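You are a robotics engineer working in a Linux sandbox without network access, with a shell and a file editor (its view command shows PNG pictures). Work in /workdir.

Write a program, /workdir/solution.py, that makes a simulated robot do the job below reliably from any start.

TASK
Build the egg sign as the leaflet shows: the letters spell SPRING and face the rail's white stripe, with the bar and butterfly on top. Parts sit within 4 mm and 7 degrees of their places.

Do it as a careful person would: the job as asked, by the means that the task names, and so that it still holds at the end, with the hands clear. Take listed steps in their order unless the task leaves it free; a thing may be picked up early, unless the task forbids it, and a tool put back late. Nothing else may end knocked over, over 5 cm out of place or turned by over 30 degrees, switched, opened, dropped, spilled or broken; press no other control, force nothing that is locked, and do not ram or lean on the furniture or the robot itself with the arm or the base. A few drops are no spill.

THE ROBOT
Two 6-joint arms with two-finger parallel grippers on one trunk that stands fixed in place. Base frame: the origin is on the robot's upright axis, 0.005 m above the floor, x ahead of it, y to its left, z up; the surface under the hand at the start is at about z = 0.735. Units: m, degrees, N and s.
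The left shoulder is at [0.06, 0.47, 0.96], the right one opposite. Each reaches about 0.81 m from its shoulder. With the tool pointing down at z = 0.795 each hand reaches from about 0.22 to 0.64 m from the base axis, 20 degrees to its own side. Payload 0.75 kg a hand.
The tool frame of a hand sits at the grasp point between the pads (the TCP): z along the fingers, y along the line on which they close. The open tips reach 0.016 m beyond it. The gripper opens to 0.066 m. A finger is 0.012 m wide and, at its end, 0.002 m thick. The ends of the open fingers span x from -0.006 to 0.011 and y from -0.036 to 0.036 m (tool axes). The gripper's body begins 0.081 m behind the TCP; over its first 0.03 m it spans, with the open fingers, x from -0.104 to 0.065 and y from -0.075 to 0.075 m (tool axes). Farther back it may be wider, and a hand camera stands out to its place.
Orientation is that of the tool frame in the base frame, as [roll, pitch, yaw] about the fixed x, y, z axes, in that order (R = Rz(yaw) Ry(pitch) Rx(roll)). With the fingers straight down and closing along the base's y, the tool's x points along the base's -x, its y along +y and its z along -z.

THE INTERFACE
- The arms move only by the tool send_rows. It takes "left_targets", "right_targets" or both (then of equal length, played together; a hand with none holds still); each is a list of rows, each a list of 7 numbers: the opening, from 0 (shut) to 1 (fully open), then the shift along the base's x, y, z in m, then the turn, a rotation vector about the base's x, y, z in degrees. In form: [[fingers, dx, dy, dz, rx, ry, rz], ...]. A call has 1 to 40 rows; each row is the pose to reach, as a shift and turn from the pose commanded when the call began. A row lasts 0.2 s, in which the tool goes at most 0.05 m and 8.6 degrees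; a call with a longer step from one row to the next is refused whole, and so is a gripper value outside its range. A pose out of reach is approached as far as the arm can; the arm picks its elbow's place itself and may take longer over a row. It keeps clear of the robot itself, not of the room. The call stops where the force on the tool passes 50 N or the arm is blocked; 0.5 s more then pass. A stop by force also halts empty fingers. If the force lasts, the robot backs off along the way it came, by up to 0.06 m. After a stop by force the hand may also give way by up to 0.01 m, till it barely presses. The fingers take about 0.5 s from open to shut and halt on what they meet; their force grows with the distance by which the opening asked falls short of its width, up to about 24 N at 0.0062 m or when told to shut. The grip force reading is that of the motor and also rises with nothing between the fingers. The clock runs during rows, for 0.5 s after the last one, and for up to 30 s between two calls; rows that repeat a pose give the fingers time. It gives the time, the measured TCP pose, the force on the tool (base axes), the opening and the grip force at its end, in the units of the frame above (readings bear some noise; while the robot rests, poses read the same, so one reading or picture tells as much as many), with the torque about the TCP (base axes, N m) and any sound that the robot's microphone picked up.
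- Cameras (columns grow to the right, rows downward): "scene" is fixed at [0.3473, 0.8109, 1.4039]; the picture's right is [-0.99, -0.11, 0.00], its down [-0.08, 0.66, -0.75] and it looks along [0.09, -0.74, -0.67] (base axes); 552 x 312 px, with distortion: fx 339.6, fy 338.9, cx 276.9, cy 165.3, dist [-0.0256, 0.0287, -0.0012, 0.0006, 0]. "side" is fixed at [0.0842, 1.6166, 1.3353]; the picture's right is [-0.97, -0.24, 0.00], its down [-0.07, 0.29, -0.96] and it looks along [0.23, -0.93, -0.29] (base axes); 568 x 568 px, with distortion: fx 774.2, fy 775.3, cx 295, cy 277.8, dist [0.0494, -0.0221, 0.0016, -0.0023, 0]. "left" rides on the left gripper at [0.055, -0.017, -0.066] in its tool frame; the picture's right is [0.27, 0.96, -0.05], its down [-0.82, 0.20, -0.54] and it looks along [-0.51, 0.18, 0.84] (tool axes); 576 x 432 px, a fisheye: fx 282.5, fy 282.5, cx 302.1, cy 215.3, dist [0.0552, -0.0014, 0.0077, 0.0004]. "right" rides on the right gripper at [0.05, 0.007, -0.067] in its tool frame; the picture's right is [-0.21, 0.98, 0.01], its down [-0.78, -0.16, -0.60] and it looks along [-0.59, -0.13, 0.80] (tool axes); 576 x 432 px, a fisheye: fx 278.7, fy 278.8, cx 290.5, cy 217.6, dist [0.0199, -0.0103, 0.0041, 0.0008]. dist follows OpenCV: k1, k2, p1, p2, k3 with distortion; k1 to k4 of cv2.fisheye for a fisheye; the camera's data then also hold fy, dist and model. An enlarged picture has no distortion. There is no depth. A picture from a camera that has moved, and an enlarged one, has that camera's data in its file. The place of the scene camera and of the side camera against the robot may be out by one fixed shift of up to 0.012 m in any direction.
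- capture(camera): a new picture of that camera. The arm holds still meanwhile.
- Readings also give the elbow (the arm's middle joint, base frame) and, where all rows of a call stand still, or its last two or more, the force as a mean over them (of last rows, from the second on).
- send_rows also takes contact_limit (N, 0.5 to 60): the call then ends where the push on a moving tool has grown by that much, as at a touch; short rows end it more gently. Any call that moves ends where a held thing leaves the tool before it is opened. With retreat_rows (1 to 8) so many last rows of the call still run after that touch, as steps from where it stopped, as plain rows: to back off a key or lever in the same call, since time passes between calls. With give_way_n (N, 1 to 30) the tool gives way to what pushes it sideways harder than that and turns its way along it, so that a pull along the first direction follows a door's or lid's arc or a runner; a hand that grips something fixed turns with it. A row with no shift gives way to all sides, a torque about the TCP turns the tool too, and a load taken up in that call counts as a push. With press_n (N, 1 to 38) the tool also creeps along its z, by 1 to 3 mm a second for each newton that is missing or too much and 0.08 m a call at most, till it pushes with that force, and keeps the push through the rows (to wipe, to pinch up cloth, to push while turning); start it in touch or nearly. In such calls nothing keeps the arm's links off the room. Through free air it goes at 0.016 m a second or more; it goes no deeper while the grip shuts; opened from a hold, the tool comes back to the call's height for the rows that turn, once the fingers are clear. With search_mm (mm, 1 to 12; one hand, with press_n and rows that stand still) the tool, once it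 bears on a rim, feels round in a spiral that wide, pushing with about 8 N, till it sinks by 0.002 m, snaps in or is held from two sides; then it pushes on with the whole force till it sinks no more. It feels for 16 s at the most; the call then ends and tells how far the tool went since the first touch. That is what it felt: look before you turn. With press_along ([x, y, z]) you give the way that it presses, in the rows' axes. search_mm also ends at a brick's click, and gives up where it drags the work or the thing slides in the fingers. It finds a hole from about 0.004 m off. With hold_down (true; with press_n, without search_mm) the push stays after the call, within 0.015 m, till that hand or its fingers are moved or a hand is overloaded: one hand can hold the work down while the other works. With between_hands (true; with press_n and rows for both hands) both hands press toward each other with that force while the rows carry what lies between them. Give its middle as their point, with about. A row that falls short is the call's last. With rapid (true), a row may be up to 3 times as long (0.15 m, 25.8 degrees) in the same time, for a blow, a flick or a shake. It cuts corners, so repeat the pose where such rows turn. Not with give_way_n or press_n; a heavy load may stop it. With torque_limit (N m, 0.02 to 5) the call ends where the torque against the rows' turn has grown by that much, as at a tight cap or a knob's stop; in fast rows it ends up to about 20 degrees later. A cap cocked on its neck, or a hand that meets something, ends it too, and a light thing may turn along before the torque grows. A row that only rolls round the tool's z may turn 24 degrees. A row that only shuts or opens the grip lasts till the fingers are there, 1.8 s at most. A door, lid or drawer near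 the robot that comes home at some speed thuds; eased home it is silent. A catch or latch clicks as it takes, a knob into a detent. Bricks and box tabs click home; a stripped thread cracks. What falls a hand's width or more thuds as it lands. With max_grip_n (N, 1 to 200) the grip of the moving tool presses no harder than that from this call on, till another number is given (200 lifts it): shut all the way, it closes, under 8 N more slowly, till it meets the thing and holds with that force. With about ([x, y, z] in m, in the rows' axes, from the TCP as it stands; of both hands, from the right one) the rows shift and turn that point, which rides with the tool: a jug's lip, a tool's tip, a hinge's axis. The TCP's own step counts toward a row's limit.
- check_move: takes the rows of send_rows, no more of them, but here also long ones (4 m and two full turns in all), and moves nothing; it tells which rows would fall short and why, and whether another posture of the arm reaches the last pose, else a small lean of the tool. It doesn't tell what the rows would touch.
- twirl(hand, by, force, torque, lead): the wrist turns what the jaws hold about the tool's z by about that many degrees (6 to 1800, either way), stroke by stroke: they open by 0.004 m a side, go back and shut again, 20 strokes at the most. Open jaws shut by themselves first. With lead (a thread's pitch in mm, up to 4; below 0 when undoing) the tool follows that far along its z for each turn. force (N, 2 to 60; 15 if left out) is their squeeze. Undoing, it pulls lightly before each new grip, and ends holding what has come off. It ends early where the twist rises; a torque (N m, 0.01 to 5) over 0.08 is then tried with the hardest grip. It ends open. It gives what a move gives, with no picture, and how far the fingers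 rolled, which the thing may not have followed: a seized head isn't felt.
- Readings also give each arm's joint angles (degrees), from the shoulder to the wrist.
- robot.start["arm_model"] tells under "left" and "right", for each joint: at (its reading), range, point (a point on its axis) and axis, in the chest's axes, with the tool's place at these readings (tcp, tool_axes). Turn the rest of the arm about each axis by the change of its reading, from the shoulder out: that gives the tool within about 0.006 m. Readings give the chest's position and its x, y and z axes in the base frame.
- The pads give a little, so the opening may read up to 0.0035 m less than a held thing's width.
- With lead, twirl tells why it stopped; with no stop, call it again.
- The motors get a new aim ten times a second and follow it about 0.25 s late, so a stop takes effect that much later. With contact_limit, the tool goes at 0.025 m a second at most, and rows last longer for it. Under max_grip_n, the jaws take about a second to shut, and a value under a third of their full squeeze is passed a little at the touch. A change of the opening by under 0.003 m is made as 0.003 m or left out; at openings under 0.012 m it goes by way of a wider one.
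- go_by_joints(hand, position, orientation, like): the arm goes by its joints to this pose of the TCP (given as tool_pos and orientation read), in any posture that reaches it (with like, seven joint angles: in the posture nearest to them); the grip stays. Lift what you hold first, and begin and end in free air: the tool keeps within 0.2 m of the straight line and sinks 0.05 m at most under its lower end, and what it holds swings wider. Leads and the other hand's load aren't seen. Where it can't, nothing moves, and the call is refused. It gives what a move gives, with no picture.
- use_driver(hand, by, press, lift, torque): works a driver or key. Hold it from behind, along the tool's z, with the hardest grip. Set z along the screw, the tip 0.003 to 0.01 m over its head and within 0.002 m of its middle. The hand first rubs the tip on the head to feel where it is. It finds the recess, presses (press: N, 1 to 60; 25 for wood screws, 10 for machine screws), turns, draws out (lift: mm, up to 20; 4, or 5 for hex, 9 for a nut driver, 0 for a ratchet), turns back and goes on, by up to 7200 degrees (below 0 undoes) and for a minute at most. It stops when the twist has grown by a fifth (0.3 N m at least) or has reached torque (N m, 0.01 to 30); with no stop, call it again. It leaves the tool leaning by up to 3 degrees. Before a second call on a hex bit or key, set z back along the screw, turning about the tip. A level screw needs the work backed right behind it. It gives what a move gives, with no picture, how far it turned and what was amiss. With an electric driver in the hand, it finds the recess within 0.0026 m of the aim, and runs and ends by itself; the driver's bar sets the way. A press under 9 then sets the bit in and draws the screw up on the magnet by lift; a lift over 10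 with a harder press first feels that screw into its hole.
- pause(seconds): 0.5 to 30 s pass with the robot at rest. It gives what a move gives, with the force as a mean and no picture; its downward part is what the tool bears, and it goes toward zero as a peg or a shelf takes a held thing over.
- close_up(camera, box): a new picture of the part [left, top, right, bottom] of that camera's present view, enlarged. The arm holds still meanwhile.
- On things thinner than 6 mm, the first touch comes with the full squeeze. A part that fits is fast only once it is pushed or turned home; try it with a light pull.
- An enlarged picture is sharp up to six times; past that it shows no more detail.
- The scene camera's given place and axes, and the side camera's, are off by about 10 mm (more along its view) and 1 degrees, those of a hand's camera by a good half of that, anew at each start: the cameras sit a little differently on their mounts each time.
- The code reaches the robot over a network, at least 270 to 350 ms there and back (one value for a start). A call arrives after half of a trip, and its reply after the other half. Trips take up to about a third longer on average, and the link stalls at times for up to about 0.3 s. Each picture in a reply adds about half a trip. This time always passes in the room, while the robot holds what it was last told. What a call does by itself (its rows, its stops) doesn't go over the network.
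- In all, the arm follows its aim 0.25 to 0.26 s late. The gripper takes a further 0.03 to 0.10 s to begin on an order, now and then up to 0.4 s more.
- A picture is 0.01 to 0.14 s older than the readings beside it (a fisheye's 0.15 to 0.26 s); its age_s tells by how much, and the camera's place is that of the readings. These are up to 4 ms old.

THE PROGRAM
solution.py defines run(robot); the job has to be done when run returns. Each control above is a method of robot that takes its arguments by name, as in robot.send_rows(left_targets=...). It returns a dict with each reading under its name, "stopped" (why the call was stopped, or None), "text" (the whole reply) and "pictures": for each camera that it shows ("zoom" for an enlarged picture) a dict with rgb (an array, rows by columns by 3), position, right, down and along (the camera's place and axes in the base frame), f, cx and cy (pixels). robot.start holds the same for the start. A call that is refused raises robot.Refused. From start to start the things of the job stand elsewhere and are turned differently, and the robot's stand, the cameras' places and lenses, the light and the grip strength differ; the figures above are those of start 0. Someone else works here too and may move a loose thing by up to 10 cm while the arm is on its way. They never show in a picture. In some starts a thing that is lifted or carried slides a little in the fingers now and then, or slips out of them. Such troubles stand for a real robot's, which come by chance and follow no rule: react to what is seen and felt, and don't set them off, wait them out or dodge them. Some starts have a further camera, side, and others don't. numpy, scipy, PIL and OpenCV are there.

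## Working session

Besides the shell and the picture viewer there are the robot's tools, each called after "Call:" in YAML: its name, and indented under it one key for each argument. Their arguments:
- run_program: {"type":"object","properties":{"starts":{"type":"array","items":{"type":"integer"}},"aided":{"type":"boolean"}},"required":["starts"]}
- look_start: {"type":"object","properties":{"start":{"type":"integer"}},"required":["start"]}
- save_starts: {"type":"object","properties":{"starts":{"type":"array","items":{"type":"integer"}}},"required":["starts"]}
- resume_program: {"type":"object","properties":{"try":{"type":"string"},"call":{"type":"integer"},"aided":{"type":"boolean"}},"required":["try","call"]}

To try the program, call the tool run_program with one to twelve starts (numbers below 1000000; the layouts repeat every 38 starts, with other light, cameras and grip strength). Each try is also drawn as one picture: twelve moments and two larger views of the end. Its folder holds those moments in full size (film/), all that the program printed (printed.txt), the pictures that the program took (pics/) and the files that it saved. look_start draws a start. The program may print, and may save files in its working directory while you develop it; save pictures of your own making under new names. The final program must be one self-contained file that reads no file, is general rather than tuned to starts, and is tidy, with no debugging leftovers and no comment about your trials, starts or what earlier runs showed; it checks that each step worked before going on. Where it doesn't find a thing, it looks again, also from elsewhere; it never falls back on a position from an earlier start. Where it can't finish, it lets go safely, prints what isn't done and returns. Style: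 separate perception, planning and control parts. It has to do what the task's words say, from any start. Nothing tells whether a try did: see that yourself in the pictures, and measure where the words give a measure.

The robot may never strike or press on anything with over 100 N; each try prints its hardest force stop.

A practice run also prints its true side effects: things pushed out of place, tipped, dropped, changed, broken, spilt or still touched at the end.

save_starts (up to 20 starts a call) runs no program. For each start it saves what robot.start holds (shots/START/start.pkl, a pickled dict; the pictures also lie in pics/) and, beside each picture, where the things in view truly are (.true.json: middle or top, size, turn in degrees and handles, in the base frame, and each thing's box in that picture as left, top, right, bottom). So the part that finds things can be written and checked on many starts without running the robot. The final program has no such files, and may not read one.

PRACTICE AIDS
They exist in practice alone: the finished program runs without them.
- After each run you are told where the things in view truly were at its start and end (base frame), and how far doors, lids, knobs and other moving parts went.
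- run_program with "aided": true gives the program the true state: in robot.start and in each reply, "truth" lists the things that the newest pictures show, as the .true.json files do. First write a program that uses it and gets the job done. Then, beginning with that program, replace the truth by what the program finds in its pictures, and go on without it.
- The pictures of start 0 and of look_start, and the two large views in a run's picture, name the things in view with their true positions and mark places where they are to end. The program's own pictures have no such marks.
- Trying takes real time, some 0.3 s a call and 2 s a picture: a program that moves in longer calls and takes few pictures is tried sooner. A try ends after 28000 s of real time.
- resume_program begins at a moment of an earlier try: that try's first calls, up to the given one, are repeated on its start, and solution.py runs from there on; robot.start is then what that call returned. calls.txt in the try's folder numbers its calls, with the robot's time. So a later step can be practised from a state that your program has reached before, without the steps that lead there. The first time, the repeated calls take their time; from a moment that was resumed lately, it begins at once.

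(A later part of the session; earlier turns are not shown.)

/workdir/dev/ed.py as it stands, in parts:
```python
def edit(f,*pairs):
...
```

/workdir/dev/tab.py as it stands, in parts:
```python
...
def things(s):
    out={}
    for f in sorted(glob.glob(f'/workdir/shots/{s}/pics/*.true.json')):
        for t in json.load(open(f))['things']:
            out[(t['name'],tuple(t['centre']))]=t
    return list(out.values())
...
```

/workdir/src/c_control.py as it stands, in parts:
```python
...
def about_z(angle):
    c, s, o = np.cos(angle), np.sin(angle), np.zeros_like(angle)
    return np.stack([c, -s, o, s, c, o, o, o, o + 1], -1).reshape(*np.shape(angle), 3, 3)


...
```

```bash
cd /workdir && cat src/e_see.py src/h_task.py
```

```text
# ====================================================================== perception: the things

TABLE_HEIGHT = 0.735
EGG_PAINTS = ('pink', 'yellow', 'blue', 'green', 'purple', 'orange')
CELL = 5 * MM
GRID = np.stack(np.meshgrid(np.arange(0.15, 0.95, CELL), np.arange(-0.8, 0.8, CELL), indexing='ij'), -1)
HALF_TURN = turn(Z * np.pi)


def spreads(mm, degrees):
    return np.r_[np.ones(3) * mm * MM, np.ones(3) * degrees * DEG]


def sliding(mm, degrees):
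    return spreads((mm, mm, 0), (0, 0, degrees))


IN_SEAT = spreads((0.5, 0.5, 0.3), (0.7, 0.7, 2))


class World:
    """The things of the job, and which of them have a known place."""

    def __init__(self):
        self.scale = Numbers([1.0])
        self.table = Frame(shift(z=TABLE_HEIGHT))
        self.rail = Body('rail', rail_shape(), self.scale)
        self.letter_board = Body('letter board', letter_board_shape(), self.scale)
        self.spindle_board = Body('spindle board', spindle_board_shape(), self.scale)
        self.eggs = [Body('egg ' + letter, egg_shape(paint), self.scale) for letter, paint in zip(WORD, EGG_PAINTS)]
        self.spindles = [Body('spindle %d' % number, spindle_shape(), self.scale) for number in (1, 2)]
        self.bar = Body('bar', bar_shape(), self.scale)
        self.butterfly = Body('butterfly', butterfly_shape(), self.scale)
        self.bases = [self.rail, self.letter_board, self.spindle_board]
        self.known = []

    @property
    def height(self):
        return self.table.position[2]

    def group(self, body):
        """A body and all that stands on it."""
        return [body] + [other for other in self.known if other is not body and other.rides_on(body)]

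    def rests(self, body):
        """The ways in which a body may lie about, as poses over the table."""
        if body in self.bases:
            return [np.eye(4)]
        if body is self.bar:
            return [shift(z=18 * body.mm), shift(z=15 * body.mm) @ turn(X * 90 * DEG)]
        if body in self.spindles:
            return [shift(z=12 * body.mm) @ turn(X * 90 * DEG)]
        return [shift(z=8 * body.mm) @ turn(X * 90 * DEG)]


def top_view(views, paint, height, others):
    """How much each cell of the grid looks like the paint at that height, and which cells are seen."""
    points = level(GRID.reshape(-1, 2), height)
    total, count = np.zeros((2, len(points)), np.float32)
    for view in views:
        seen = view.sees(points, others)
        total[seen] += likeness(sample(view.image, view.project(points[seen])), paint)
        count += seen
    return (total / np.maximum(count, 1)).reshape(GRID.shape[:2]), np.minimum(count, 1).reshape(GRID.shape[:2])


def patches(like, seen, footprint, sizes):
    """The best places for a patch of this outline in a top view, as (score, size, pose)."""
    planes = ConvexHull(footprint).equations
    reach = int((norm(footprint).max() * max(sizes) + 25 * MM) / CELL)
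    offsets = np.stack(np.meshgrid(*[np.arange(-reach, reach + 1) * CELL] * 2, indexing='ij'), -1)
    best, best_size, best_yaw = np.zeros((3, *like.shape))
    for size, yaw in itertools.product(sizes, np.linspace(0, np.pi, int(np.clip(1.3 * reach, 12, 45)), endpoint=False)):
        outside = (offsets @ about_z(yaw)[:2, :2] @ planes[:, :2].T + size * planes[:, 2]).max(-1)
        means = []
        for mask in (outside < -1 * MM, (outside > 4 * MM) & (outside < 22 * MM)):
            kernel = np.float32(mask / mask.sum())
            means += [cv2.filter2D(image, -1, kernel, borderType=cv2.BORDER_CONSTANT) for image in (like, seen)]
        inner, inner_seen, ring, ring_seen = np.maximum(means, 1e-3)
        score = (inner / inner_seen - ring / ring_seen) * np.sqrt(inner_seen) * (np.minimum(inner_seen, ring_seen) > 0.5)
        best_size[score > best], best_yaw[score > best] = size, yaw
        best = np.maximum(best, score)
    found = []
    for _ in range(4):
        cell = np.unravel_index(best.argmax(), best.shape)
        found.append((best[cell], best_size[cell], flat_pose(*GRID[cell], best_yaw[cell])))
        best[norm(GRID - GRID[cell]) < 0.4 * reach * CELL] = 0
    return found


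class Eyes:
    """Takes pictures with the hands' cameras and keeps the world and the arms' calibration up to date."""

    def __init__(self, robot, arms, world):
        self.robot, self.arms, self.world = robot, arms, world
        self.belief = Belief()
        self.belief.doubt(world.scale, [0.05])
        self.belief.doubt(world.table, spreads((0, 0, 10), (0.05, 0.05, 0)))
        for arm in arms:
            self.belief.doubt(arm.errors, np.r_[1.3, 1.0, 1.0, 4, 2, 4, 0, 0.5, 0.5, 0.3, 0.3, 0] * DEG)
            self.belief.doubt(arm.mount, spreads((4, 4, 9), 0.6))
        self.stances = {}

    # ---- pictures

    def picture(self, arm):
        last, stance = self.stances.get(arm), arm.stance
        if last is not stance:
            self.belief.drop(last)
            self.belief.doubt(stance, spreads(0.25, 0.04))
            travel = norm(stance.angles - last.angles) if last else 0.0
            self.belief.doubt(arm.errors, np.r_[1, 1, 1, 2, 2, 2, np.zeros(6)] * 0.04 * DEG * np.sqrt(travel))
            self.stances[arm] = stance
        picture = self.robot.capture(camera=arm.side)['pictures'][arm.side]
        view = View(picture, stance.camera, stance.bodies[:3] + arm.other.stance.bodies)
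        if last is None:
            self.fit([view], stance.fingers)
        return view

    def close_up(self, arm, wide, points):
        """An enlarged picture of these points, in a list; none where they are out of sight."""
        pixels = wide.project(points)
        middle = (pixels.min(0) + pixels.max(0)) / 2
        half = np.clip(np.ptp(pixels, axis=0).max() / 2 + 8, 40, 160)
        if not wide.contains(middle):
            return []
        middle = np.clip(middle, half, wide.size - half)
        reply = self.robot.close_up(camera=arm.side, box=np.r_[middle - half, middle + half].tolist())
        return [View(reply['pictures']['zoom'], wide.camera, wide.covers, wide)]

    def pictures(self, arms, subjects=()):
        views = []
        for arm in arms:
            wide = self.picture(arm)
            views += [wide] + [view for points in subjects for view in self.close_up(arm, wide, points)]
        return views

    # ---- following what is known

    def fit(self, views, bodies):
        return Fit(self.belief, list(itertools.product(views, bodies)), self.world.known).run()

    def place(self, body, where, parent, spread):
        body.put(where, parent)
        self.belief.renew(body, spread)
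        if body not in self.world.known:
            self.world.known.append(body)

    def forget(self, body):
        self.belief.drop(body)
        if body in self.world.known:
            self.world.known.remove(body)

    def update(self, views):
        """Fits the known things to new pictures, and seeks those anew that aren't where they were."""
        world = self.world
        before = self.belief.snapshot()
        fit = self.fit(views, world.known)
        loose = [body for body in world.known if body.parent is world.table]
        scores = {body: fit.agreement(world.group(body)) for body in loose}
        amiss = [body for body, (share, count) in scores.items() if count > 50 and share < 0.68]
        if amiss:
            self.belief.restore(before)
            self.fit(views, [body for body in world.known if not any(map(body.rides_on, amiss))])
        return [body for body in amiss if not self.find(body, views, scores[body][0] + 0.1)]

    # ---- finding

    def guesses(self, body, views):
        """Sizes and poses at which a patch of the body's paint and outline is seen, the likeliest first."""
        world = self.world
        sizes = (0.92, 1.0, 1.08) if self.belief.spread(world.scale)[0] > 0.04 else (1.0,)
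        others = [other for other in world.known if not other.rides_on(body)]
        found = []
        for rest in world.rests(body):
            corners = carry(rest, body.shape.corners * body.mm)
            middle = (corners.min(0) + corners.max(0))[:2] / 2
            top = carry(rest, body.shape.pieces[0][3] * body.mm)[:, 2].max()
            maps = top_view(views, paint_of(body), world.height + top, others)
            for score, size, where in patches(*maps, corners[:, :2] - middle, sizes):
                found += [(score, size, world.table.pose @ where @ spin @ shift(*-middle) @ rest)
                          for spin in (np.eye(4), HALF_TURN)]
        found.sort(key=lambda guess: -guess[0])
        return [(size, where) for score, size, where in found[:8] if score > max(0.25, 0.7 * found[0][0])]

    def find(self, body, views, least=0.0):
        """Seeks a body anywhere on the table. Tells whether it was found."""
        world = self.world
        before, old = self.belief.snapshot(), (body.state, body.parent)
        spread = sliding(10, 4) if body in world.bases else spreads(6, (12, 4, 4))
        best, best_score = None, 0
        for size, where in self.guesses(body, views):
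            world.scale.state = world.scale.state * size
            body.put(where, world.table)
            self.belief.renew(body, spread)
            self.belief.tie(body, views[-1].camera, spread > 0)
            share, count = self.fit(views, world.group(body)).agreement(world.group(body))
            if share > max(least, 0.72) and count > 40 and share > best_score:
                best, best_score = self.belief.snapshot(), share
            self.belief.restore(before)
        if best is None:
            body.state, body.parent = old
            return False
        self.belief.restore(best)
        if body not in world.known:
            world.known.append(body)
        return True

    def colours(self, views, points, bodies=()):
        return np.vstack([sample(view.image, view.project(points[view.sees(points, bodies)])) for view in views])

    def stock(self, board, parts, places, views):
        """Finds by their paints which part stands at which place of a board, and which way round the board is."""
        options = []
        for state in (board.state, board.state @ HALF_TURN):
            board.state = state
            scores = np.zeros((len(parts), len(places)))
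            for (row, part), (column, place) in itertools.product(enumerate(parts), enumerate(places)):
                colours = self.colours(views, carry(Seat(board, place).pose, part.shape.core * part.mm))
                scores[row, column] = likeness(colours, paint_of(part)).sum() / max(len(colours), 1)
            rows, columns = linear_sum_assignment(-scores)
            options.append((scores[rows, columns], columns, state))
        scores, columns, board.state = max(options, key=lambda option: option[0].sum())
        self.belief.doubt(board, sliding(2, 0.5))
        if scores.min() < 0.3:
            return False
        for part, column in zip(parts, columns):
            seat = Seat(board, places[column])
            self.place(part, seat.pose, seat, IN_SEAT)
        return True

    def learn_paint(self, body, views):
        others = [other for other in self.world.known if other is not body]
        colours = self.colours(views, carry(body.drawing, body.shape.core), others)
        paint = PAINTS[body.shape.paint]
        colours = colours[likeness(colours, paint) > 0.15]
        if len(colours) > 10 and body.shape.paint != 'white':
            lightest = 1.25 * np.percentile(colours.mean(1), 80) if body.shape.paint == 'brown' else paint[4]
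            body.paints[body.shape.paint] = (*np.median(chroma(colours), axis=0), 0.1, paint[3], lightest)


# ====================================================================== task

# Where a hand looks over the table, for the left one: x, y, height over the table, heading and lean in degrees.
LOOKOUTS = [(0.30, 0.30, 0.40, 0, 4), (0.33, 0.10, 0.38, -15, 10), (0.48, 0.42, 0.37, -80, 8), (0.42, 0.17, 0.35, 70, 0)]
MORE_LOOKOUTS = [(0.42, 0.35, 0.42, 0, 18), (0.40, 0.12, 0.39, -15, 20), (0.32, 0.55, 0.40, 0, 8),
                 (0.26, 0.15, 0.38, 0, -8)]
PARKING = (0.26, 0.46, 0.38, 0, 0)


class Builder:
    def __init__(self, robot):
        self.arms = left, right = [Arm(robot, side) for side in ('left', 'right')]
        left.other, right.other = right, left
        self.world = World()
        self.eyes = Eyes(robot, self.arms, self.world)
        self.room = Room(self.world, self.arms)

    # ---- getting about

    def lookout(self, arm, x, y, height, heading, lean):
        return shift(x, y * arm.sign, self.world.height + height) @ tool_down(heading * arm.sign * DEG, lean * DEG)

    def park(self, arm):
        goal = self.lookout(arm, *PARKING)
        if norm(goal[:3, 3] - arm.tool.position) > 0.05:
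            arm.glide(self.room.route(arm, goal)[0])

    def travel(self, arm, goal):
        waypoints, lack = self.room.route(arm, goal)
        if lack > 3 * MM and arm.other.held is None:
            self.park(arm.other)
            waypoints, lack = self.room.route(arm, goal)
        arm.glide(waypoints)

    # ---- the survey

    def survey(self):
        world, eyes = self.world, self.eyes
        stock = {world.letter_board: (world.eggs, EGG_SEATS),
                 world.spindle_board: (world.spindles + [world.butterfly], SPINDLE_SEATS + [BUTTERFLY_SEAT])}
        wanted = world.bases + world.eggs + world.spindles + [world.butterfly, world.bar]
        for arm in sorted(self.arms, key=lambda arm: -abs(arm.tool.position[1])):
            self.park(arm)
        views = []
        for lookouts in (LOOKOUTS, MORE_LOOKOUTS):
            for arm in self.arms:
                for lookout in lookouts:
                    self.travel(arm, self.lookout(arm, *lookout))
                    views += eyes.pictures([arm])
                    eyes.update(views[-1:])
                    if world.rail not in world.known:
                        eyes.find(world.rail, views[-1:])
                if arm is self.arms[0]:
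                    self.park(arm)
            for board, (parts, places) in stock.items():
                if board not in world.known and eyes.find(board, views) and not eyes.stock(board, parts, places, views):
                    eyes.forget(board)
            for body in world.known:
                eyes.learn_paint(body, views)
            world.bar.paints = world.rail.paints
            if world.bar not in world.known:
                eyes.find(world.bar, views)
            if all(body in world.known for body in wanted):
                self.room.mark_out()
                return
        raise Trouble('not found: ' + ', '.join(body.name for body in wanted if body not in world.known))
```

```bash
cd /workdir && cat src/f_room.py src/g_plan.py
```

```text
# ====================================================================== planning: room, routes and viewpoints

# Balls that cover the hand, as (x, y, z, radius) in millimetres; a finger's y counts from its pad.
FINGER_BALLS = np.array([(1, 2, 13, 3), (6.5, 2, 13, 3), (-1, 4.5, 4, 5), (6.5, 4.5, 4, 5), (-4, 7, -7, 7), (7, 7, -7, 7),
                         (-7, 10, -20, 10), (9, 10, -20, 10), (-12, 16, -38, 15), (14, 16, -38, 15),
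                         (-13, 18, -62, 19), (14, 18, -62, 19)])
PALM_BALLS = np.array([(0, -52, -101, 26), (0, 52, -101, 26), (0, 0, -110, 38), (42, 0, -104, 25), (-50, 0, -106, 25),
                       (-83, 0, -108, 24), (0, 0, -155, 45), (0, 0, -205, 48)])
CLUTTER_HEIGHT = 0.29
AMPLE = 0.05


def hand_balls(arm, opening):
    finger = FINGER_BALLS * MM + (0, opening / 2, 0, 0)
    return np.vstack([finger, finger * (1, -1, 1, 1), PALM_BALLS * MM,
                      np.r_[carry(arm.mount.state, (0, 0, -12 * MM)), 18 * MM]])


def part_balls(part, in_hand):
    low, high = part.shape.corners.min(0), part.shape.corners.max(0)
    radius = (high - low).min() / 2
    axes = [np.linspace(a + radius, b - radius, int((b - a - 2 * radius) / 22 + 1.9)) for a, b in zip(low, high)]
    return np.insert(carry(in_hand, box(*axes) * part.mm), 3, radius * part.mm, axis=1)


def arm_balls(arm, tools, balls):
    """The centres, (pose, ball, 3), and the radii of the hand's balls and the forearm's."""
    elbow, wrist, _ = arm.kinematics.links(arm.kinematics.solve(tools)[0])
    hand = balls[:, :3] @ np.swapaxes(tools[:, :3, :3], 1, 2) + tools[:, None, :3, 3]
    forearm = wrist[:, None] + (elbow - wrist)[:, None] * np.array([0.25, 0.5, 0.75, 1.0])[:, None]
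    return np.concatenate([hand, forearm], 1), np.r_[balls[:, 3], np.full(4, 0.045)]


def gaps(centres, radii, bodies):
    """For each pose, the least gap between its balls and the bodies; no more than AMPLE."""
    least = np.full(centres.shape[:2], AMPLE)
    for body in bodies:
        local = carry(inverse(body.drawing), centres)
        corners = body.shape.corners
        boxed = norm(local - np.clip(local, corners.min(0), corners.max(0))) * body.mm
        near = np.nonzero(boxed - radii < least)
        distance = body.shape.clearance(local[near]) * body.mm
        distance = np.where(distance > 0, np.maximum(distance, boxed[near]), distance)
        least[near] = np.minimum(least[near], distance - radii[near[1]])
    return least.min(1)


def beyond(planes, points):
    return (points[..., :2] @ planes[:, :2].T + planes[:, 2]).max(-1)


class Room:
    """Tells how much room a hand has. Only the space over the work and toward the robot is known to be
    free; elsewhere other things may stand, so the hands stay high."""

    def __init__(self, world, arms):
        self.world, self.arms = world, arms
        self.desk = self.free = None
        fingers = [Body('finger', shape, state=shift(y=side * (FULL_OPENING / 2 - 3 * MM))) for side, shape in FINGERS.items()]
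        self.fields = {arm: View(arm.robot.start['pictures'][arm.side], arm.mount, fingers) for arm in arms}

    def mark_out(self):
        """Notes the part of the table that the work covers, which is certain to bear."""
        corners = np.vstack([body.corners[:, :2] for body in self.world.known])
        shoulders = [arm.kinematics.shoulder[:2] + (-0.2, 0.15 * arm.sign) for arm in self.arms]
        self.desk = ConvexHull(np.vstack([body.corners[:, :2] for body in self.world.bases])).equations
        self.free = ConvexHull(np.vstack([corners, shoulders])).equations

    def clutter_gaps(self, centres, radii):
        above = centres[..., 2] - radii - self.world.height - CLUTTER_HEIGHT
        inside = -AMPLE if self.free is None else 0.08 - beyond(self.free, centres) - radii
        return np.minimum(np.maximum(above, inside).min(1), AMPLE)

    def table_gaps(self, centres, radii):
        return (centres[..., 2] - radii).min(1) - self.world.height

    def balls(self, arm):
        balls = hand_balls(arm, arm.opening)
        return balls if arm.held is None else np.vstack([balls, part_balls(arm.held, arm.held.state)])

    def arm_gaps(self, centres, radii, other, tools):
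        """The gaps to the other arm at any of these poses, less a margin."""
        theirs, their_radii = arm_balls(other, np.array(tools), self.balls(other))
        big = their_radii > 6 * MM
        theirs, their_radii = theirs[:, big].reshape(-1, 3), np.tile(their_radii[big], len(theirs))
        ours = centres[:, radii > 6 * MM]
        distances = cdist(ours.reshape(-1, 3), theirs) - their_radii
        return (distances.min(1).reshape(ours.shape[:2]) - radii[radii > 6 * MM]).min(1) - 0.03

    def clearance(self, arm, tools, other_tools=()):
        centres, radii = arm_balls(arm, tools, self.balls(arm))
        bodies = [body for body in self.world.known if body is not arm.held]
        clutter = self.clutter_gaps(centres, radii)
        return np.min([gaps(centres, radii, bodies), self.table_gaps(centres, radii),
                       np.where(clutter > 0, 0.02 + clutter, 0.02 + 0.2 * clutter),
                       self.arm_gaps(centres, radii, arm.other, [arm.other.tool.pose, *other_tools])], axis=0)

    def route(self, arm, goal):
        """Joint waypoints to a pose, raised at the shoulder as far as is needed, and how much room they lack."""
        start, end = arm.true_angles(), arm.kinematics.solve(goal)[0]
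        ends = self.clearance(arm, arm.kinematics.tool(np.array([start, end])))
        best = None
        for first, last in sorted(itertools.product((0, 6, 14, 26), repeat=2), key=sum):
            points = np.array([start, start, end, end])
            points[1:3, 1] -= np.array([first, last]) * DEG
            path = np.vstack([np.linspace(a, b, int(np.abs(b - a) @ [1, 1, 1, 0.4, 0.4, 0.3] / (2.5 * DEG)) + 2)
                              for a, b in zip(points, points[1:])])
            tools = arm.kinematics.tool(path)
            away = norm(tools[:, None, :3, 3] - tools[[0, -1], :3, 3])
            needed = np.minimum((ends - 2 * MM + 0.2 * np.maximum(away - 0.03, 0)).min(1), 0.025)
            lack = max((needed - self.clearance(arm, tools)).max(), 0)
            if best is None or lack < best[1] - 1 * MM:
                best = points[1:], lack
            if best[1] <= 1 * MM:
                break
        return best

    def viewpoint(self, arm, points, cost, other_tools=(), distances=(0.2, 0.27, 0.35, 0.45, 0.58)):
        """A pose from which the hand's camera sees the points; cost(sights, distances) rates the lines of sight."""
        target = points.mean(0)
        bearing, dip, distance, ahead, aside = np.array(list(itertools.product(
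            np.arange(-180, 180, 12) * DEG, np.array([22, 32, 45, 60, 78]) * DEG, distances,
            np.array([18, 42]) * DEG, np.array([-30, 0, 30]) * DEG))).T
        eye = arm.mount.state[:3, 3]
        through_gap = ahead > 30 * DEG
        aside = np.where(through_gap, np.where(aside == 0, -eye[1] / 0.1, np.nan), aside)
        in_tool = unit(np.c_[-np.sin(ahead), np.tan(aside), np.cos(ahead)])
        with np.errstate(invalid='ignore'):
            slope = np.arccos(np.sin(dip) / np.cos(aside))
        heading = bearing - np.arctan2(in_tool[:, 1], np.cos(aside) * np.sin(slope))
        sights = np.c_[np.cos(dip) * np.cos(bearing), np.cos(dip) * np.sin(bearing), -np.sin(dip)]
        rotations = about_z(heading) @ about_y(np.pi - (slope - ahead))
        tools = poses(rotations, target - sights * distance[:, None] - rotations @ eye)
        some = np.flatnonzero(np.isfinite(slope))
        some = some[arm.spare_reach(tools[some]) > 0.015]
        travel = np.abs(arm.kinematics.solve(tools[some])[0] - arm.true_angles()).max(1)
        costs = cost(sights[some], distance[some]) + 0.15 * travel + 0.1 * through_gap[some]
        blockers = self.world.known + arm.other.stance.bodies
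        best, best_cost = None, np.inf
        for batch in np.array_split(np.argsort(costs), len(some) // 40 + 1):
            if not len(batch) or costs[batch[0]] > best_cost:
                break
            for k, room in zip(batch, self.clearance(arm, tools[some[batch]], other_tools)):
                if room > 0.025 and costs[k] < best_cost:
                    tool, field = tools[some[k]], self.fields[arm]
                    local = carry(inverse(tool), points)
                    seen = field.contains(field.project(local), 25) & field.sees(local, [])
                    if costs[k] + 4 * (1 - seen.mean()) < best_cost:
                        seen &= ~self.hidden(carry(tool, eye), points, blockers)
                    if costs[k] + 4 * (1 - seen.mean()) < best_cost:
                        best, best_cost = tool, costs[k] + 4 * (1 - seen.mean())
        return best

    @staticmethod
    def hidden(eye, points, bodies):
        """Which points are hidden by bodies other than those in which they lie."""
        hidden = np.zeros(len(points), bool)
        for body in bodies:
            back = inverse(body.drawing)
            local = carry(back, points)
            hidden |= body.shape.hides(carry(back, eye), local, 1.0) & (body.shape.clearance(local) > 1.5)
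        return hidden


# ====================================================================== planning: grasps and slides

PAD = np.array([3, 0, 8]) * MM
UNWORKABLE = 10.0


class Grasp:
    """A way to hold a body: the tool's pose in the body's frame, the width between the pads, and how awkward it is."""

    def __init__(self, body, point, turned, width, cost=0.0, spare=16 * MM):
        self.pose = shift(*(np.array(point) * body.mm)) @ turned @ shift(*-PAD)
        self.width = width * body.mm
        self.opening = min(self.width + spare, FULL_OPENING)
        self.cost = cost


def pinches(body, point, width, headings, leans, cost=0.0, spare=16 * MM):
    return [Grasp(body, point, tool_down(heading * DEG, lean * DEG), width, cost + ((lean - leans[0]) / 45) ** 2, spare)
            for heading in headings for lean in leans]


class Step:
    """A part, the seat where it belongs, how deep it sinks in, how it can be held, and the turns that leave it alike."""

    def __init__(self, part, seat, depth, arm, grasps, turns=1):
        self.part, self.seat, self.depth, self.arm, self.grasps = part, seat, depth * part.mm, arm, grasps
        self.alike = np.array([turn(Z * 2 * np.pi * k / turns) for k in range(turns)])


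def reach_costs(arm, tools, lift=0.0):
    spare = np.minimum(arm.spare_reach(tools), arm.spare_reach(shift(z=lift) @ tools)) if lift else arm.spare_reach(tools)
    return np.where(spare > 6 * MM, (np.maximum(0.03 - spare, 0) / 0.024) ** 2, UNWORKABLE + 150 * (6 * MM - spare))


def room_costs(room):
    return np.where(room > 1 * MM, (np.maximum(0.008 - room, 0) / 0.007) ** 2, UNWORKABLE + 500 * (1 * MM - room))


def rim(body, spacing=0.02):
    """Points round a body's footprint, in its own frame."""
    corners = body.shape.corners[:, :2] * body.mm
    hull = corners[ConvexHull(corners).vertices]
    sides = [np.linspace(a, b, int(norm(b - a) / spacing) + 1, endpoint=False) for a, b in zip(hull, np.roll(hull, -1, 0))]
    return level(np.vstack(sides), 4 * MM)


def carry_each(frames, points):
    return points @ np.swapaxes(frames[..., :3, :3], -1, -2) + frames[..., None, :3, 3]


class Planner:
    """Chooses grasps, and where to slide the rail or a board so that the arms can reach."""

    def __init__(self, world, room, arms):
        self.world, self.room, self.arms = world, room, arms
        self.homes = {board: board.pose for board in (world.letter_board, world.spindle_board)}

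    def nearest_arm(self, body):
        return min(self.arms, key=lambda arm: norm(body.position - arm.kinematics.shoulder))

    def steps(self):
        """The leaflet's steps, in its order."""
        world = self.world
        rail, bar, butterfly = world.rail, world.bar, world.butterfly
        first, second = self.nearest_arm(world.letter_board), self.nearest_arm(world.spindle_board)
        top = RAIL_SIZE[2]
        steps = [Step(egg, Seat(rail, (x, 0, top)), 14, first, pinches(egg, (0, 0, 38), 8, (0, 180), (10, 0, 20, 30, 40)))
                 for egg, x in zip(world.eggs, SLOT_XS)]
        steps += [Step(spindle, Seat(rail, (x, 0, top)), PEG, second,
                       pinches(spindle, (0, 0, SPINDLE_HEIGHT - 7), 16, [0], (20, 5, 35, 45, 55, 65)), 24)
                  for spindle, x in zip(world.spindles, (-HOLE_X, HOLE_X))]
        bar_grasps = [grasp for x in (0, 20, 40) for grasp in pinches(bar, (x, 0, 4), 24, [0], (0, 12, 24), x / 40)]
        steps.append(Step(bar, Seat(rail, (0, 0, top + SPINDLE_HEIGHT + BAR_SIZE[2] / 2)), PEG, second, bar_grasps, 2))
        steps.append(Step(butterfly, Seat(bar, (0, 0, BAR_SIZE[2] / 2)), 10, second,
                          pinches(butterfly, (0, 0, 25), 8, [0], (10, 0, 20, 30, 40)), 2))
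        return steps

    # ---- grasps

    def hand_costs(self, arm, tools, grasps, obstacles):
        """How tight it is for the hand at poses given as (..., grasp, 4, 4)."""
        costs = np.zeros(tools.shape[:-2])
        openings = np.array([grasp.opening for grasp in grasps])
        for opening in set(openings):
            some = tools[..., openings == opening, :, :]
            centres, radii = arm_balls(arm, some.reshape(-1, 4, 4), hand_balls(arm, opening))
            tips = radii < 4 * MM
            radii = np.where(tips, -3 * MM, radii)
            room = np.minimum(gaps(centres, radii, obstacles), self.room.table_gaps(centres, radii))
            clutter = np.minimum(self.room.clutter_gaps(centres, radii) - 0.03, 0)
            costs[..., openings == opening] = (room_costs(room) + np.minimum((clutter / 0.04) ** 2, 3)).reshape(some.shape[:-2])
        return costs

    @staticmethod
    def tools(step, where):
        """The tool's poses, (..., like turn, grasp, 4, 4), with the part at these poses."""
        return where[..., None, None, :, :] @ step.alike[:, None] @ np.array([grasp.pose for grasp in step.grasps])

    def rehearse(self, steps):
        """For each step in turn: the tool's poses and the hand's costs at the part, and the same at the seat."""
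        stand_ins = {}
        for step in steps:
            part = step.part
            goal = Seat(stand_ins.get(step.seat.body, step.seat.body), step.seat.place).pose
            obstacles = [stand_ins.get(body, body) for body in self.world.known if body is not part]
            sign = [self.world.rail, *stand_ins.values(), *(body for body in obstacles if body.rides_on(self.world.rail))]
            take, put = self.tools(step, part.pose), self.tools(step, goal)
            yield (take, self.hand_costs(step.arm, take, step.grasps, obstacles),
                   put, self.hand_costs(step.arm, put, step.grasps, sign))
            stand_ins[part] = Body(part.name, part.shape, part.scale, goal)

    def prospects(self, steps, base=None, moves=np.eye(4)[None]):
        """What each step would cost after each of these moves of a base, as (step, move)."""
        result = []
        for step, (take, take_costs, put, put_costs) in zip(steps, self.rehearse(steps)):
            ends = []
            for tools, costs, moving in ((take, take_costs, step.part.rides_on(base)), (put, put_costs, base is self.world.rail)):
                tools = moves[:, None, None] @ tools if moving else tools[None]
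                ends.append((costs + reach_costs(step.arm, tools, step.depth + 8 * MM)).min(1))
            total = ends[0] + ends[1] + [grasp.cost for grasp in step.grasps]
            result.append(np.broadcast_to(total.min(1), len(moves)))
        return np.array(result)

    # ---- slides

    def handles(self, base):
        world = self.world
        taken = [part.parent.place for part in world.known if part.carrier is base]
        if base is world.rail:
            width, top = (RAIL_SIZE[1] - SLOT_SIZE[1]) / 2, RAIL_SIZE[2]
            return [grasp for x in SLOT_XS if not any(place[0] == x for place in taken) for side in (-1, 1)
                    for grasp in pinches(base, (x, side * (RAIL_SIZE[1] - width) / 2, top), width, (0, 180),
                                         (0, 15, 30, 40), abs(x) / 200, 6 * MM)]
        if base is world.letter_board:
            return [grasp for x in (-37, 37) for y in RIDGE_YS
                    for grasp in pinches(base, (x, y, 21), RIDGE_SIZE[1], (0, 180), (0, 15))]
        return [grasp for x, y, z in SPINDLE_SEATS
                for grasp in pinches(base, (x, y, z - 6), 40, (0, 90, 180, 270), (0, 20, 35, 45), abs(y) / 200)]

    def crowding(self, base, places):
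        """How far the base at these poses would lack room from other things or stand out over the known table."""
        world = self.world
        points = carry_each(places, rim(base))
        lack = beyond(self.room.desk, points).max(-1) - (0.03 if base is world.rail else 0.045)
        lack = np.maximum(lack, beyond(self.room.desk, places[..., :3, 3]) + 0.03)
        for body in world.known:
            if body is not base and body.parent is world.table and (body is not world.bar or base is not world.spindle_board):
                lack = np.maximum(lack, 0.012 - beyond(ConvexHull(body.corners[:, :2]).equations, points[..., None, :]).min((-1, -2)))
        return lack

    def slide(self, base, steps):
        """The best slide of a base for the steps to come: its gain, the arm, the handle and the base's poses on the way."""
        now = base.pose
        if base is self.world.rail:
            offsets = box(np.arange(-0.32, 0.13, 0.02), np.arange(-0.32, 0.33, 0.02), np.arange(-100, 101, 10) * DEG)
            origin = now
        else:
            offsets = box(*[np.arange(-0.04, 0.041, 0.01)] * 2, np.arange(-20, 21, 5) * DEG)
            offsets, origin = offsets[norm(offsets[:, :2]) < 0.0405], self.homes[base]
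        offsets = offsets + np.r_[origin[:2, 3] - now[:2, 3], wrap(yaw_of(origin) - yaw_of(now))]

        def places(some, share=1.0):
            return poses(about_z(some[:, 2] * share) @ now[:3, :3], now[:3, 3] + level(some[:, :2] * share, 0))

        at_first = max(self.crowding(base, now[None])[0], 0)
        for share in np.linspace(1, 0.1, 10):
            offsets = offsets[self.crowding(base, places(offsets, share)) < 1 * MM + (at_first + 5 * MM) * (share < 1)]
        handles = self.handles(base)
        if not len(offsets) or not handles:
            return None
        held = np.array([handle.pose for handle in handles])
        obstacles = [body for body in self.world.known if body is not base]
        holding = np.array([self.hand_costs(arm, now @ held, handles, obstacles) + reach_costs(arm, now @ held, 0.02)
                            + reach_costs(arm, places(offsets)[:, None] @ held) for arm in self.arms])
        holding += [handle.cost for handle in handles]
        possible = holding.min((0, 2)) < UNWORKABLE
        if not possible.any():
            return None
        offsets, holding = offsets[possible], holding[:, possible]
        moves = np.concatenate([places(offsets) @ inverse(now), np.eye(4)[None]])
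        costs = np.r_[20, np.ones(len(steps) - 1)] @ self.prospects(steps, base, moves)
        gains = costs[-1] - costs[:-1] - holding.min((0, 2)) - 3 * norm(offsets[:, :2]) - 1.5 * np.abs(offsets[:, 2])
        best = gains.argmax()
        arm, handle = np.unravel_index(holding[:, best].argmin(), holding[:, best].shape)
        return gains[best], self.arms[arm], handles[handle], places(offsets[best:best + 1])[0]
```

```bash
cd /workdir && cat dev/dv.py dev/rec.py dev/tw.py dev/t8.py dev/ed.py solution.py; ls runs shots | head -80
```

```text
# dev: load the source parts into one namespace, drawing helpers
import glob,sys,pickle,time,json
sys.path.insert(0,'/workdir/dev')
for _f in sorted(glob.glob('/workdir/src/*.py')): exec(compile(open(_f).read(),_f,'exec'),globals())
from mont import mont
from tab import things
np.set_printoptions(precision=3,suppress=True,linewidth=200)
def draw(view,bodies,others=(),k=1):
    im=np.ascontiguousarray(np.clip(view.image*200,0,255).astype(np.uint8)[...,::-1]); im=cv2.resize(im,None,fx=k,fy=k,interpolation=cv2.INTER_CUBIC)
    for b in bodies:
        o=Outline(view,b,others or bodies)
        if not len(o): continue
        for p,a in zip(o.pixels,o.agreement()): cv2.circle(im,tuple((((p+.5)*k-.5)*8).astype(int)),8,(0,255,0) if a else (0,0,255),-1,cv2.LINE_AA,3)
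    return im
def truthpose(t): return flat_pose(*t['centre'][:2],t['yaw']*DEG,t['foot_top_z'][0])
def edge_report(outlines,minn=30,lim=.1):
    """mean offset of each model line over many fitted views, in drawing mm"""
    by={}
    for o in outlines:
        o.project();o.match(7); sh=o.body.shape; a,b=sh._table[:2]
        T=inverse(o.view.camera.pose)@o.body.pose; m=o.planes@T[:3,:3]; r=(o.planes*carry(T,o.points)).sum(1)
        d=norm(o.points[:,None]-a)+norm(o.points[:,None]-b)-norm(a-b); idx=d.argmin(1)
        for i in np.flatnonzero((o.weights>.2)&(d.min(1)<1e-7)): by.setdefault((o.body.name,idx[i]),(sh,[]))[1].append(np.r_[m[i],-r[i]/sh.mm])
    for (n,i),(sh,v) in sorted(by.items()):
        v=np.array(v)
        if len(v)<minn: continue
        x=np.zeros(3)
        for s in (3,2,1,.5,.4,.4):
            w=1/(1+((v[:,:3]@x-v[:,3])/s)**2)**2; x=np.linalg.solve(v[:,:3].T@(v[:,:3]*w[:,None])+np.eye(3)*.01*w.sum(),v[:,:3].T@(w*v[:,3]))
        if norm(x)>lim: print(n,(sh._table[0][i]/sh.mm).round(1),(sh._table[1][i]/sh.mm).round(1),len(v),'%.2f'%w.mean(),x.round(2))
# dev: recording / replaying robot, comparison with truth
from dv import *
import dv,traceback,zlib
class Recorder:
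    def __init__(s,robot): s.r=robot; s.start=robot.start; s.Refused=robot.Refused; s.log=[('start',{},robot.start)]; s.truth={}; s.note(robot.start); s.n=0; s.last=robot.start
    def note(s,o):
        by={}
        for t in o.get('truth') or []: by.setdefault(t['name'],[]).append(t)
        s.truth.update(by)
    def __getattr__(s,name):
        def f(**k):
            o=getattr(s.r,name)(**k); s.log.append((name,k,o)); s.note(o); s.n+=1
            if 'clock' in o: s.last=o
            return o
        return f
    def save(s): pickle.dump(s.log,open('rec.pkl','wb'))
class Replay:
    Refused=RuntimeError
    def __init__(s,f): s.log=pickle.load(open(f,'rb')); s.start=s.log[0][2]; s.i=1
    def reading(s):
        while s.i<len(s.log) and s.log[s.i][0]=='send_rows': s.i+=1
        return [l[2] for l in s.log[:s.i] if 'clock' in l[2]][-1]
    def capture(s,camera,box=None):
        s.reading(); s.i+=1; return s.log[s.i-1][2]
    close_up=capture
def replay_arms():
    def send(self,commands,fingers=None): self.take_reading(self.robot.r.reading()); self.command=self.angles
    dv.Arm.send=send; dv.Room.route=lambda s,arm,goal:([arm.kinematics.solve(goal)[0]],0)
TN={'rail':'slotted sign rail','letter board':'letter board','spindle board':'spindle board','bar':'top bar','butterfly':'wooden butterfly'}
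def tname(b): return TN.get(b.name) or ('letter egg' if b.name.startswith('egg') else 'beaded spindle')
def versus(b,truth):
    c=b.point(*(b.shape.corners.min(0)+b.shape.corners.max(0))/2); T=truth.get(tname(b))
    if not T: return None
    t=min(T,key=lambda t:norm(c-t['centre'])); per=360 if b.name[:3] in('rai','egg') or 'board' in b.name else 180
    return (c-t['centre'])/MM,0 if tname(b)=='beaded spindle' else (yaw_of(b.pose)/DEG-t['yaw']+per/2)%per-per/2,t
def report(w,truth,bodies=None):
    out=[]
    for b in bodies or w.bases+[w.bar]:
        v=versus(b,truth) if b in w.known else None
        out.append(b.name[:3]+(' %.0f,%.0f,%.0f/%.0f'%(*v[0],v[1]) if v else ' -')+(' tilt %.0f/%.0f'%(np.arccos(abs(b.pose[2,2]))/DEG,v[2]['tilt']) if v and b is w.bar else ''))
    return ' | '.join(out)
# truth worlds for the planner
from rec import *
class Sim:
    def __init__(s,st): s.start=st
def truth_world(n,seed=0):
    st=pickle.load(open(f'/workdir/shots/{n}/start.pkl','rb')); b=Builder(Sim(st)); w=b.world; T={}; rng=np.random.default_rng(n+100*seed)
    for t in things(n): T.setdefault(t['name'],[]).append(t)
    r=T['slotted sign rail'][0]; w.scale.state=np.array([r['size'][0]/.34]); w.table.state=shift(z=r['foot_top_z'][0])
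    for x in w.bases: t=T[tname(x)][0]; b.eyes.place(x,flat_pose(*t['centre'][:2],t['yaw']*DEG,w.height),w.table,sliding(1,1))
    for e,k in zip(w.eggs,rng.permutation(6)): s=Seat(w.letter_board,EGG_SEATS[k]); b.eyes.place(e,s.pose@turn(Z*np.pi*rng.integers(2)),s,IN_SEAT)
    for e,p in zip(w.spindles+[w.butterfly],SPINDLE_SEATS+[BUTTERFLY_SEAT]): s=Seat(w.spindle_board,p); b.eyes.place(e,s.pose,s,IN_SEAT)
    t=T['top bar'][0]; b.eyes.place(w.bar,flat_pose(*t['centre'][:2],t['yaw']*DEG,t['centre'][2]),w.table,IN_SEAT)
    b.room.mark_out(); b.planner=Planner(w,b.room,b.arms)
    return b
def plot(b,old=None,k=300):
    im=np.full((int(.75*k),int(1.4*k),3),255,np.uint8); P=lambda p:np.c_[(.7-p[:,1])*k,(.9-p[:,0])*k].astype(np.int32)
    for c in old or []: cv2.polylines(im,[cv2.convexHull(P(c))],True,(200,200,200))
    for x in b.world.known: cv2.polylines(im,[cv2.convexHull(P(x.corners))],True,(0,0,200) if x is b.world.rail else (0,0,0))
    for a in b.arms: cv2.circle(im,tuple(P(a.kinematics.shoulder[None])[0].tolist()),int(.59*k),(0,200,0))
    return im
from tw import *
ims=[]
for n in eval(sys.argv[1]):
    b=truth_world(n); p=b.planner; w=b.world; steps=p.steps(); t=time.time(); out=[]; old=[x.corners for x in w.bases+[w.bar]]
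    out.append('init '+' '.join('%.0f'%c for c in p.prospects(steps)[:,0])+' |')
    while steps:
        if len(steps)==7: steps[:3]=sorted(steps[:3],key=lambda s:-norm(s.seat.pose[:3,3]-s.arm.kinematics.shoulder))
        for it in range(4):
            need=5 if len(steps)==5 else 1
            if p.prospects(steps[:need]).max()<3: break
            opts=[(p.slide(base,steps),base) for base in {w.rail,steps[0].part.carrier}-{None}]; opts=[o for o in opts if o[0]]
            if not opts: break
            (gain,arm,h,goal),base=max(opts,key=lambda o:o[0][0])
            if gain<3: break
            d=difference(goal,base.pose); base.put(goal,w.table); out.append('[%s %s %.0f,%.0f,%.0f]'%(base.name[:3],arm.side[0],d[0]*100,d[1]*100,d[5]/DEG))
        c=p.prospects(steps[:1])[0,0]; out.append('%.1f'%c+('!!' if c>=10 else '')); s=steps.pop(0); s.part.put(s.seat.pose,s.seat)
    print(n,*out,'%.0fs'%(time.time()-t),flush=True); im=plot(b,old); cv2.putText(im,str(n),(5,20),0,.6,0); ims.append(im)
mont(ims,cols=5,w=380)
def edit(f,*pairs):
    f='/workdir/src/'+f if '/' not in f else f
    s=open(f).read()
    for a,b in pairs:
        if isinstance(a,tuple):
            assert s.count(a[0])==1,('start',s.count(a[0]),a[0]); i=s.index(a[0]); j=s.index(a[1],i) if a[1] else len(s); s=s[:i]+b+s[j:]
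        else:
            assert s.count(a)==1,(s.count(a),a); s=s.replace(a,b)
    open(f,'w').write(s)
import sys; sys.path.insert(0,'/workdir/dev')
from rec import *
def run(robot):
    r=Recorder(robot); b=Builder(r); t=time.time(); w=b.world
    try:
        b.survey(); print(report(b.world,r.truth),round(time.time()-t),round(time.process_time()))
        a=b.arms[1]; pts=np.array([e.point(z=25) for e in w.eggs]); n=w.letter_board.pose[:3,1]
        g=b.room.viewpoint(a,pts,lambda s,d:2*(1-abs(s@n))+d); b.travel(a,g); b.eyes.update(b.eyes.pictures([a],[np.vstack([e.corners for e in w.eggs])]))
        a=b.arms[0]; pts=carry(w.bar.drawing,[(x,0,0) for x in(-156,-80,0,80,156)]); n=w.bar.pose[:3,2]
        g=b.room.viewpoint(a,pts,lambda s,d:2*(1-abs(s@n))+3*d); b.travel(a,g); b.eyes.update(b.eyes.pictures([a],[pts[2:3]]))
    except Trouble as e: print(e)
    except Exception: traceback.print_exc()
    r.save(); print(report(b.world,r.truth),round(time.time()-t),round(time.process_time()))
runs:
002_start1
004_start0
005_start0
006_start0
008_start0
009_start1
009_start10
009_start26
009_start3
009_start33
010_start1
011_start33
011_start79

shots:
0
1
10
11
12
13
14
15
16
17
18
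19
2
20
21
22
23
24
25
26
27
28
29
3
30
31
32
33
34
35
36
37
38
4
41
5
6
68
7
79
8
9
```

View /workdir/start0/pics/000_scene.png

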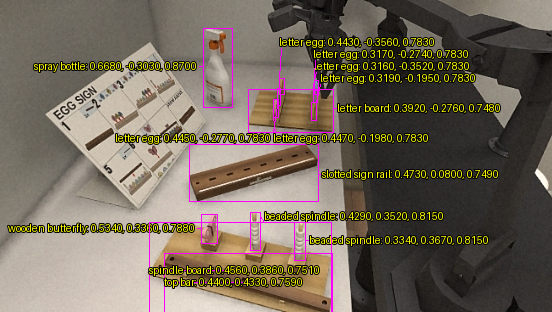

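```bash
cd /workdir && cat dev/tab.py; python - <<'E'
import sys; sys.path.insert(0,'dev')
from tab import things
for n in range(38):
    T=things(n); names=[t['name'] for t in T]
    miss=[x for x in ('letter board','spindle board','top bar','slotted sign rail','wooden butterfly') if x not in names]
    if miss: print(n,miss,names.count('letter egg'))
print(things(0)[0]); print(sorted(set(t['name'] for n in range(38) for t in things(n))))
E
```

```text
import json,glob,pickle,numpy as np
def things(s):
    out={}
    for f in sorted(glob.glob(f'/workdir/shots/{s}/pics/*.true.json')):
        for t in json.load(open(f))['things']:
            out[(t['name'],tuple(t['centre']))]=t
    return list(out.values())
if __name__=='__main__':
  for s in range(38):
    T=things(s); d=pickle.load(open(f'shots/{s}/start.pkl','rb'))
    def g(n): return [t for t in T if t['name']==n]
    f=lambda l:' '.join('%.3f %.3f %4d'%(t['centre'][0],t['centre'][1],t['yaw']) for t in l)
    r=g('slotted sign rail')[0]; z=r['foot_top_z'][0]
    b=g('top bar')
    print(s,('rail '+f([r])+' LB '+f(g('letter board'))+' SB '+f(g('spindle board'))+' bar '+f(b)) if s>20 else '',r['size'][0],[(t['size'],t['tilt'],np.round(np.array(t['foot_top_z'])-z,3).tolist()) for t in b],len(g('letter egg')),set(t['tilt'] for t in T if t['name']!='top bar'))
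21 ['letter board'] 6
37 ['spindle board'] 6
{'name': 'slotted sign rail', 'centre': [0.473, 0.08, 0.749], 'size': [0.362, 0.08, 0.028], 'yaw': -149.0, 'tilt': 0, 'foot_top_z': [0.735, 0.763], 'box': [203, 307, 372, 346]}
['beaded spindle', 'egg sign leaflet', 'letter board', 'letter egg', 'slotted sign rail', 'spindle board', 'spray bottle', 'top bar', 'wooden butterfly']
```

```bash
cd /workdir && export OMP_NUM_THREADS=1 && python - <<'E'
import sys; sys.path.insert(0,'dev')
from ed import edit
edit('/workdir/dev/tw.py',("    for x in w.bases: t=","""    if 'letter board' not in T:
        E=T['letter egg']; yaw=E[0]['yaw']; c=np.mean([e['centre'] for e in E],0); T['letter board']=[dict(centre=c+about_z(yaw*DEG)@[0,.01,0],yaw=yaw)]
    if 'spindle board' not in T:
        f=np.array(T['wooden butterfly'][0]['centre']); d=f-T['beaded spindle'][0]['centre']; yaw=np.arctan2(d[1],d[0])-np.pi/2; T['spindle board']=[dict(centre=f-about_z(yaw)@np.array(BUTTERFLY_SEAT)*w.rail.mm,yaw=yaw/DEG)]
    for x in w.bases: t="""))
E
cd dev && (python t8.py "range(21,30)" > /tmp/a.txt 2>&1; cp m.png /tmp/m1.png) && python t8.py "list(range(30,38))+[6,19]" ; cat /tmp/a.txt
```

```text
30 init 25 20 12 2 0 0 1 0 11 0 | [rai l -12,-4,-100] 0.0 0.0 0.0 0.4 0.2 0.0 0.3 0.0 0.1 0.0 1s
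31 init 27 27 27 28 34 30 0 1 0 0 | [rai l -4,-8,30] 0.0 0.0 0.2 [let r -4,0,20] 15.0!! 16.9!! 0.7 0.0 0.7 1.2 0.4 2s
32 init 28 28 28 28 28 28 1 0 0 0 | [rai l -14,-2,-40] 0.0 0.0 0.0 14.9!! 0.9 0.2 0.1 0.0 0.0 0.0 2s
33 init 15 0 14 33 39 33 0 0 13 0 | [let r -3,-2,-5] 0.4 0.2 [rai l -6,-4,20] 0.1 20.3!! 15.6!! [let r 1,-1,5] 12.0!! 0.1 0.0 12.6!! 0.0 3s
34 init 0 0 0 0 12 19 0 0 11 11 | 0.0 0.0 0.0 [rai l -8,-2,-100] 0.0 0.0 0.0 0.0 0.3 0.0 0.0 1s
35 init 14 12 0 0 0 0 1 0 1 0 | [rai l -10,0,-30] 0.1 0.0 0.0 0.0 0.0 0.0 0.3 0.0 0.0 0.0 1s
36 init 30 24 23 18 16 19 0 0 0 0 | [rai l -2,-18,-10] 0.2 0.0 0.0 0.0 0.0 0.0 0.6 0.0 0.8 0.2 1s
37 init 0 0 0 0 0 0 0 1 24 13 | 0.4 0.2 0.0 0.0 0.0 0.0 0.0 1.2 24.3!! [spi l -4,0,5] 0.2 1s
6 init 32 28 25 25 22 19 0 0 18 0 | [rai l -12,-10,-10] 1.3 0.2 0.0 0.0 0.0 0.0 0.0 0.3 17.9!! 0.0 2s
19 init 27 27 27 27 27 27 0 23 15 23 | [rai l -4,2,70] 0.0 0.0 0.2 23.7!! 22.2!! 11.8!! 0.0 0.4 17.2!! [spi l -2,2,0] 15.8!! 4s
21 init 39 37 33 27 25 21 1 0 0 0 | [rai l -10,-12,-70] 0.0 0.1 [rai l -4,0,-20] 0.5 [rai l 12,-2,80] 0.4 1.4 12.9!! 14.0!! 0.0 11.6!! 0.4 3s
22 init 44 33 31 19 13 0 12 0 21 34 | [rai l -14,-2,-100] 0.5 1.1 [rai l -4,0,-20] 0.7 [rai l 12,-4,70] [rai l 0,4,40] 0.2 0.6 17.0!! 1.3 0.0 14.2!! [spi l -3,-2,20] 1.4 3s
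23 init 16 16 19 22 26 30 0 12 1 0 | [rai l -18,-4,90] 0.0 0.0 0.0 0.8 0.1 0.0 0.1 0.0 0.3 0.0 1s
24 init 0 0 0 15 21 27 0 1 16 14 | 0.0 0.1 0.4 23.3!! 20.9!! 14.6!! 0.0 0.6 15.8!! 13.7!! 2s
25 init 0 0 0 14 20 26 0 1 18 11 | 0.0 0.0 0.3 25.7!! 19.5!! 13.6!! 0.0 0.9 18.3!! 11.0!! 3s
26 init 0 0 0 0 0 0 1 0 27 27 | 0.0 0.0 0.0 0.0 0.0 [rai r -2,12,-20] 0.0 0.3 0.0 0.3 0.2 1s
27 init 31 31 31 32 33 34 0 16 0 0 | [rai l -10,0,100] 0.0 0.0 0.2 [rai l -4,-6,10] [let r -2,-1,0] [rai l -2,2,20] 12.5!! 1.0 0.2 0.3 0.0 0.0 0.0 3s
28 init 21 19 18 17 17 18 16 0 0 0 | [rai l -10,-4,10] 0.2 0.0 0.0 0.0 0.0 0.0 0.8 0.0 0.3 0.1 1s
29 init 0 0 0 0 0 0 20 0 16 13 | 0.0 0.0 0.0 0.0 0.0 [rai l 0,10,20] 0.0 0.6 0.0 0.3 [spi l -4,0,5] 0.2 1s
```

```bash
cd /workdir/dev && export OMP_NUM_THREADS=1 && python t8.py "[6,15,19,21,22,24,25,27,31,32,33,37,0,1,3]" >/dev/null; echo ok
```

```text
ok
```

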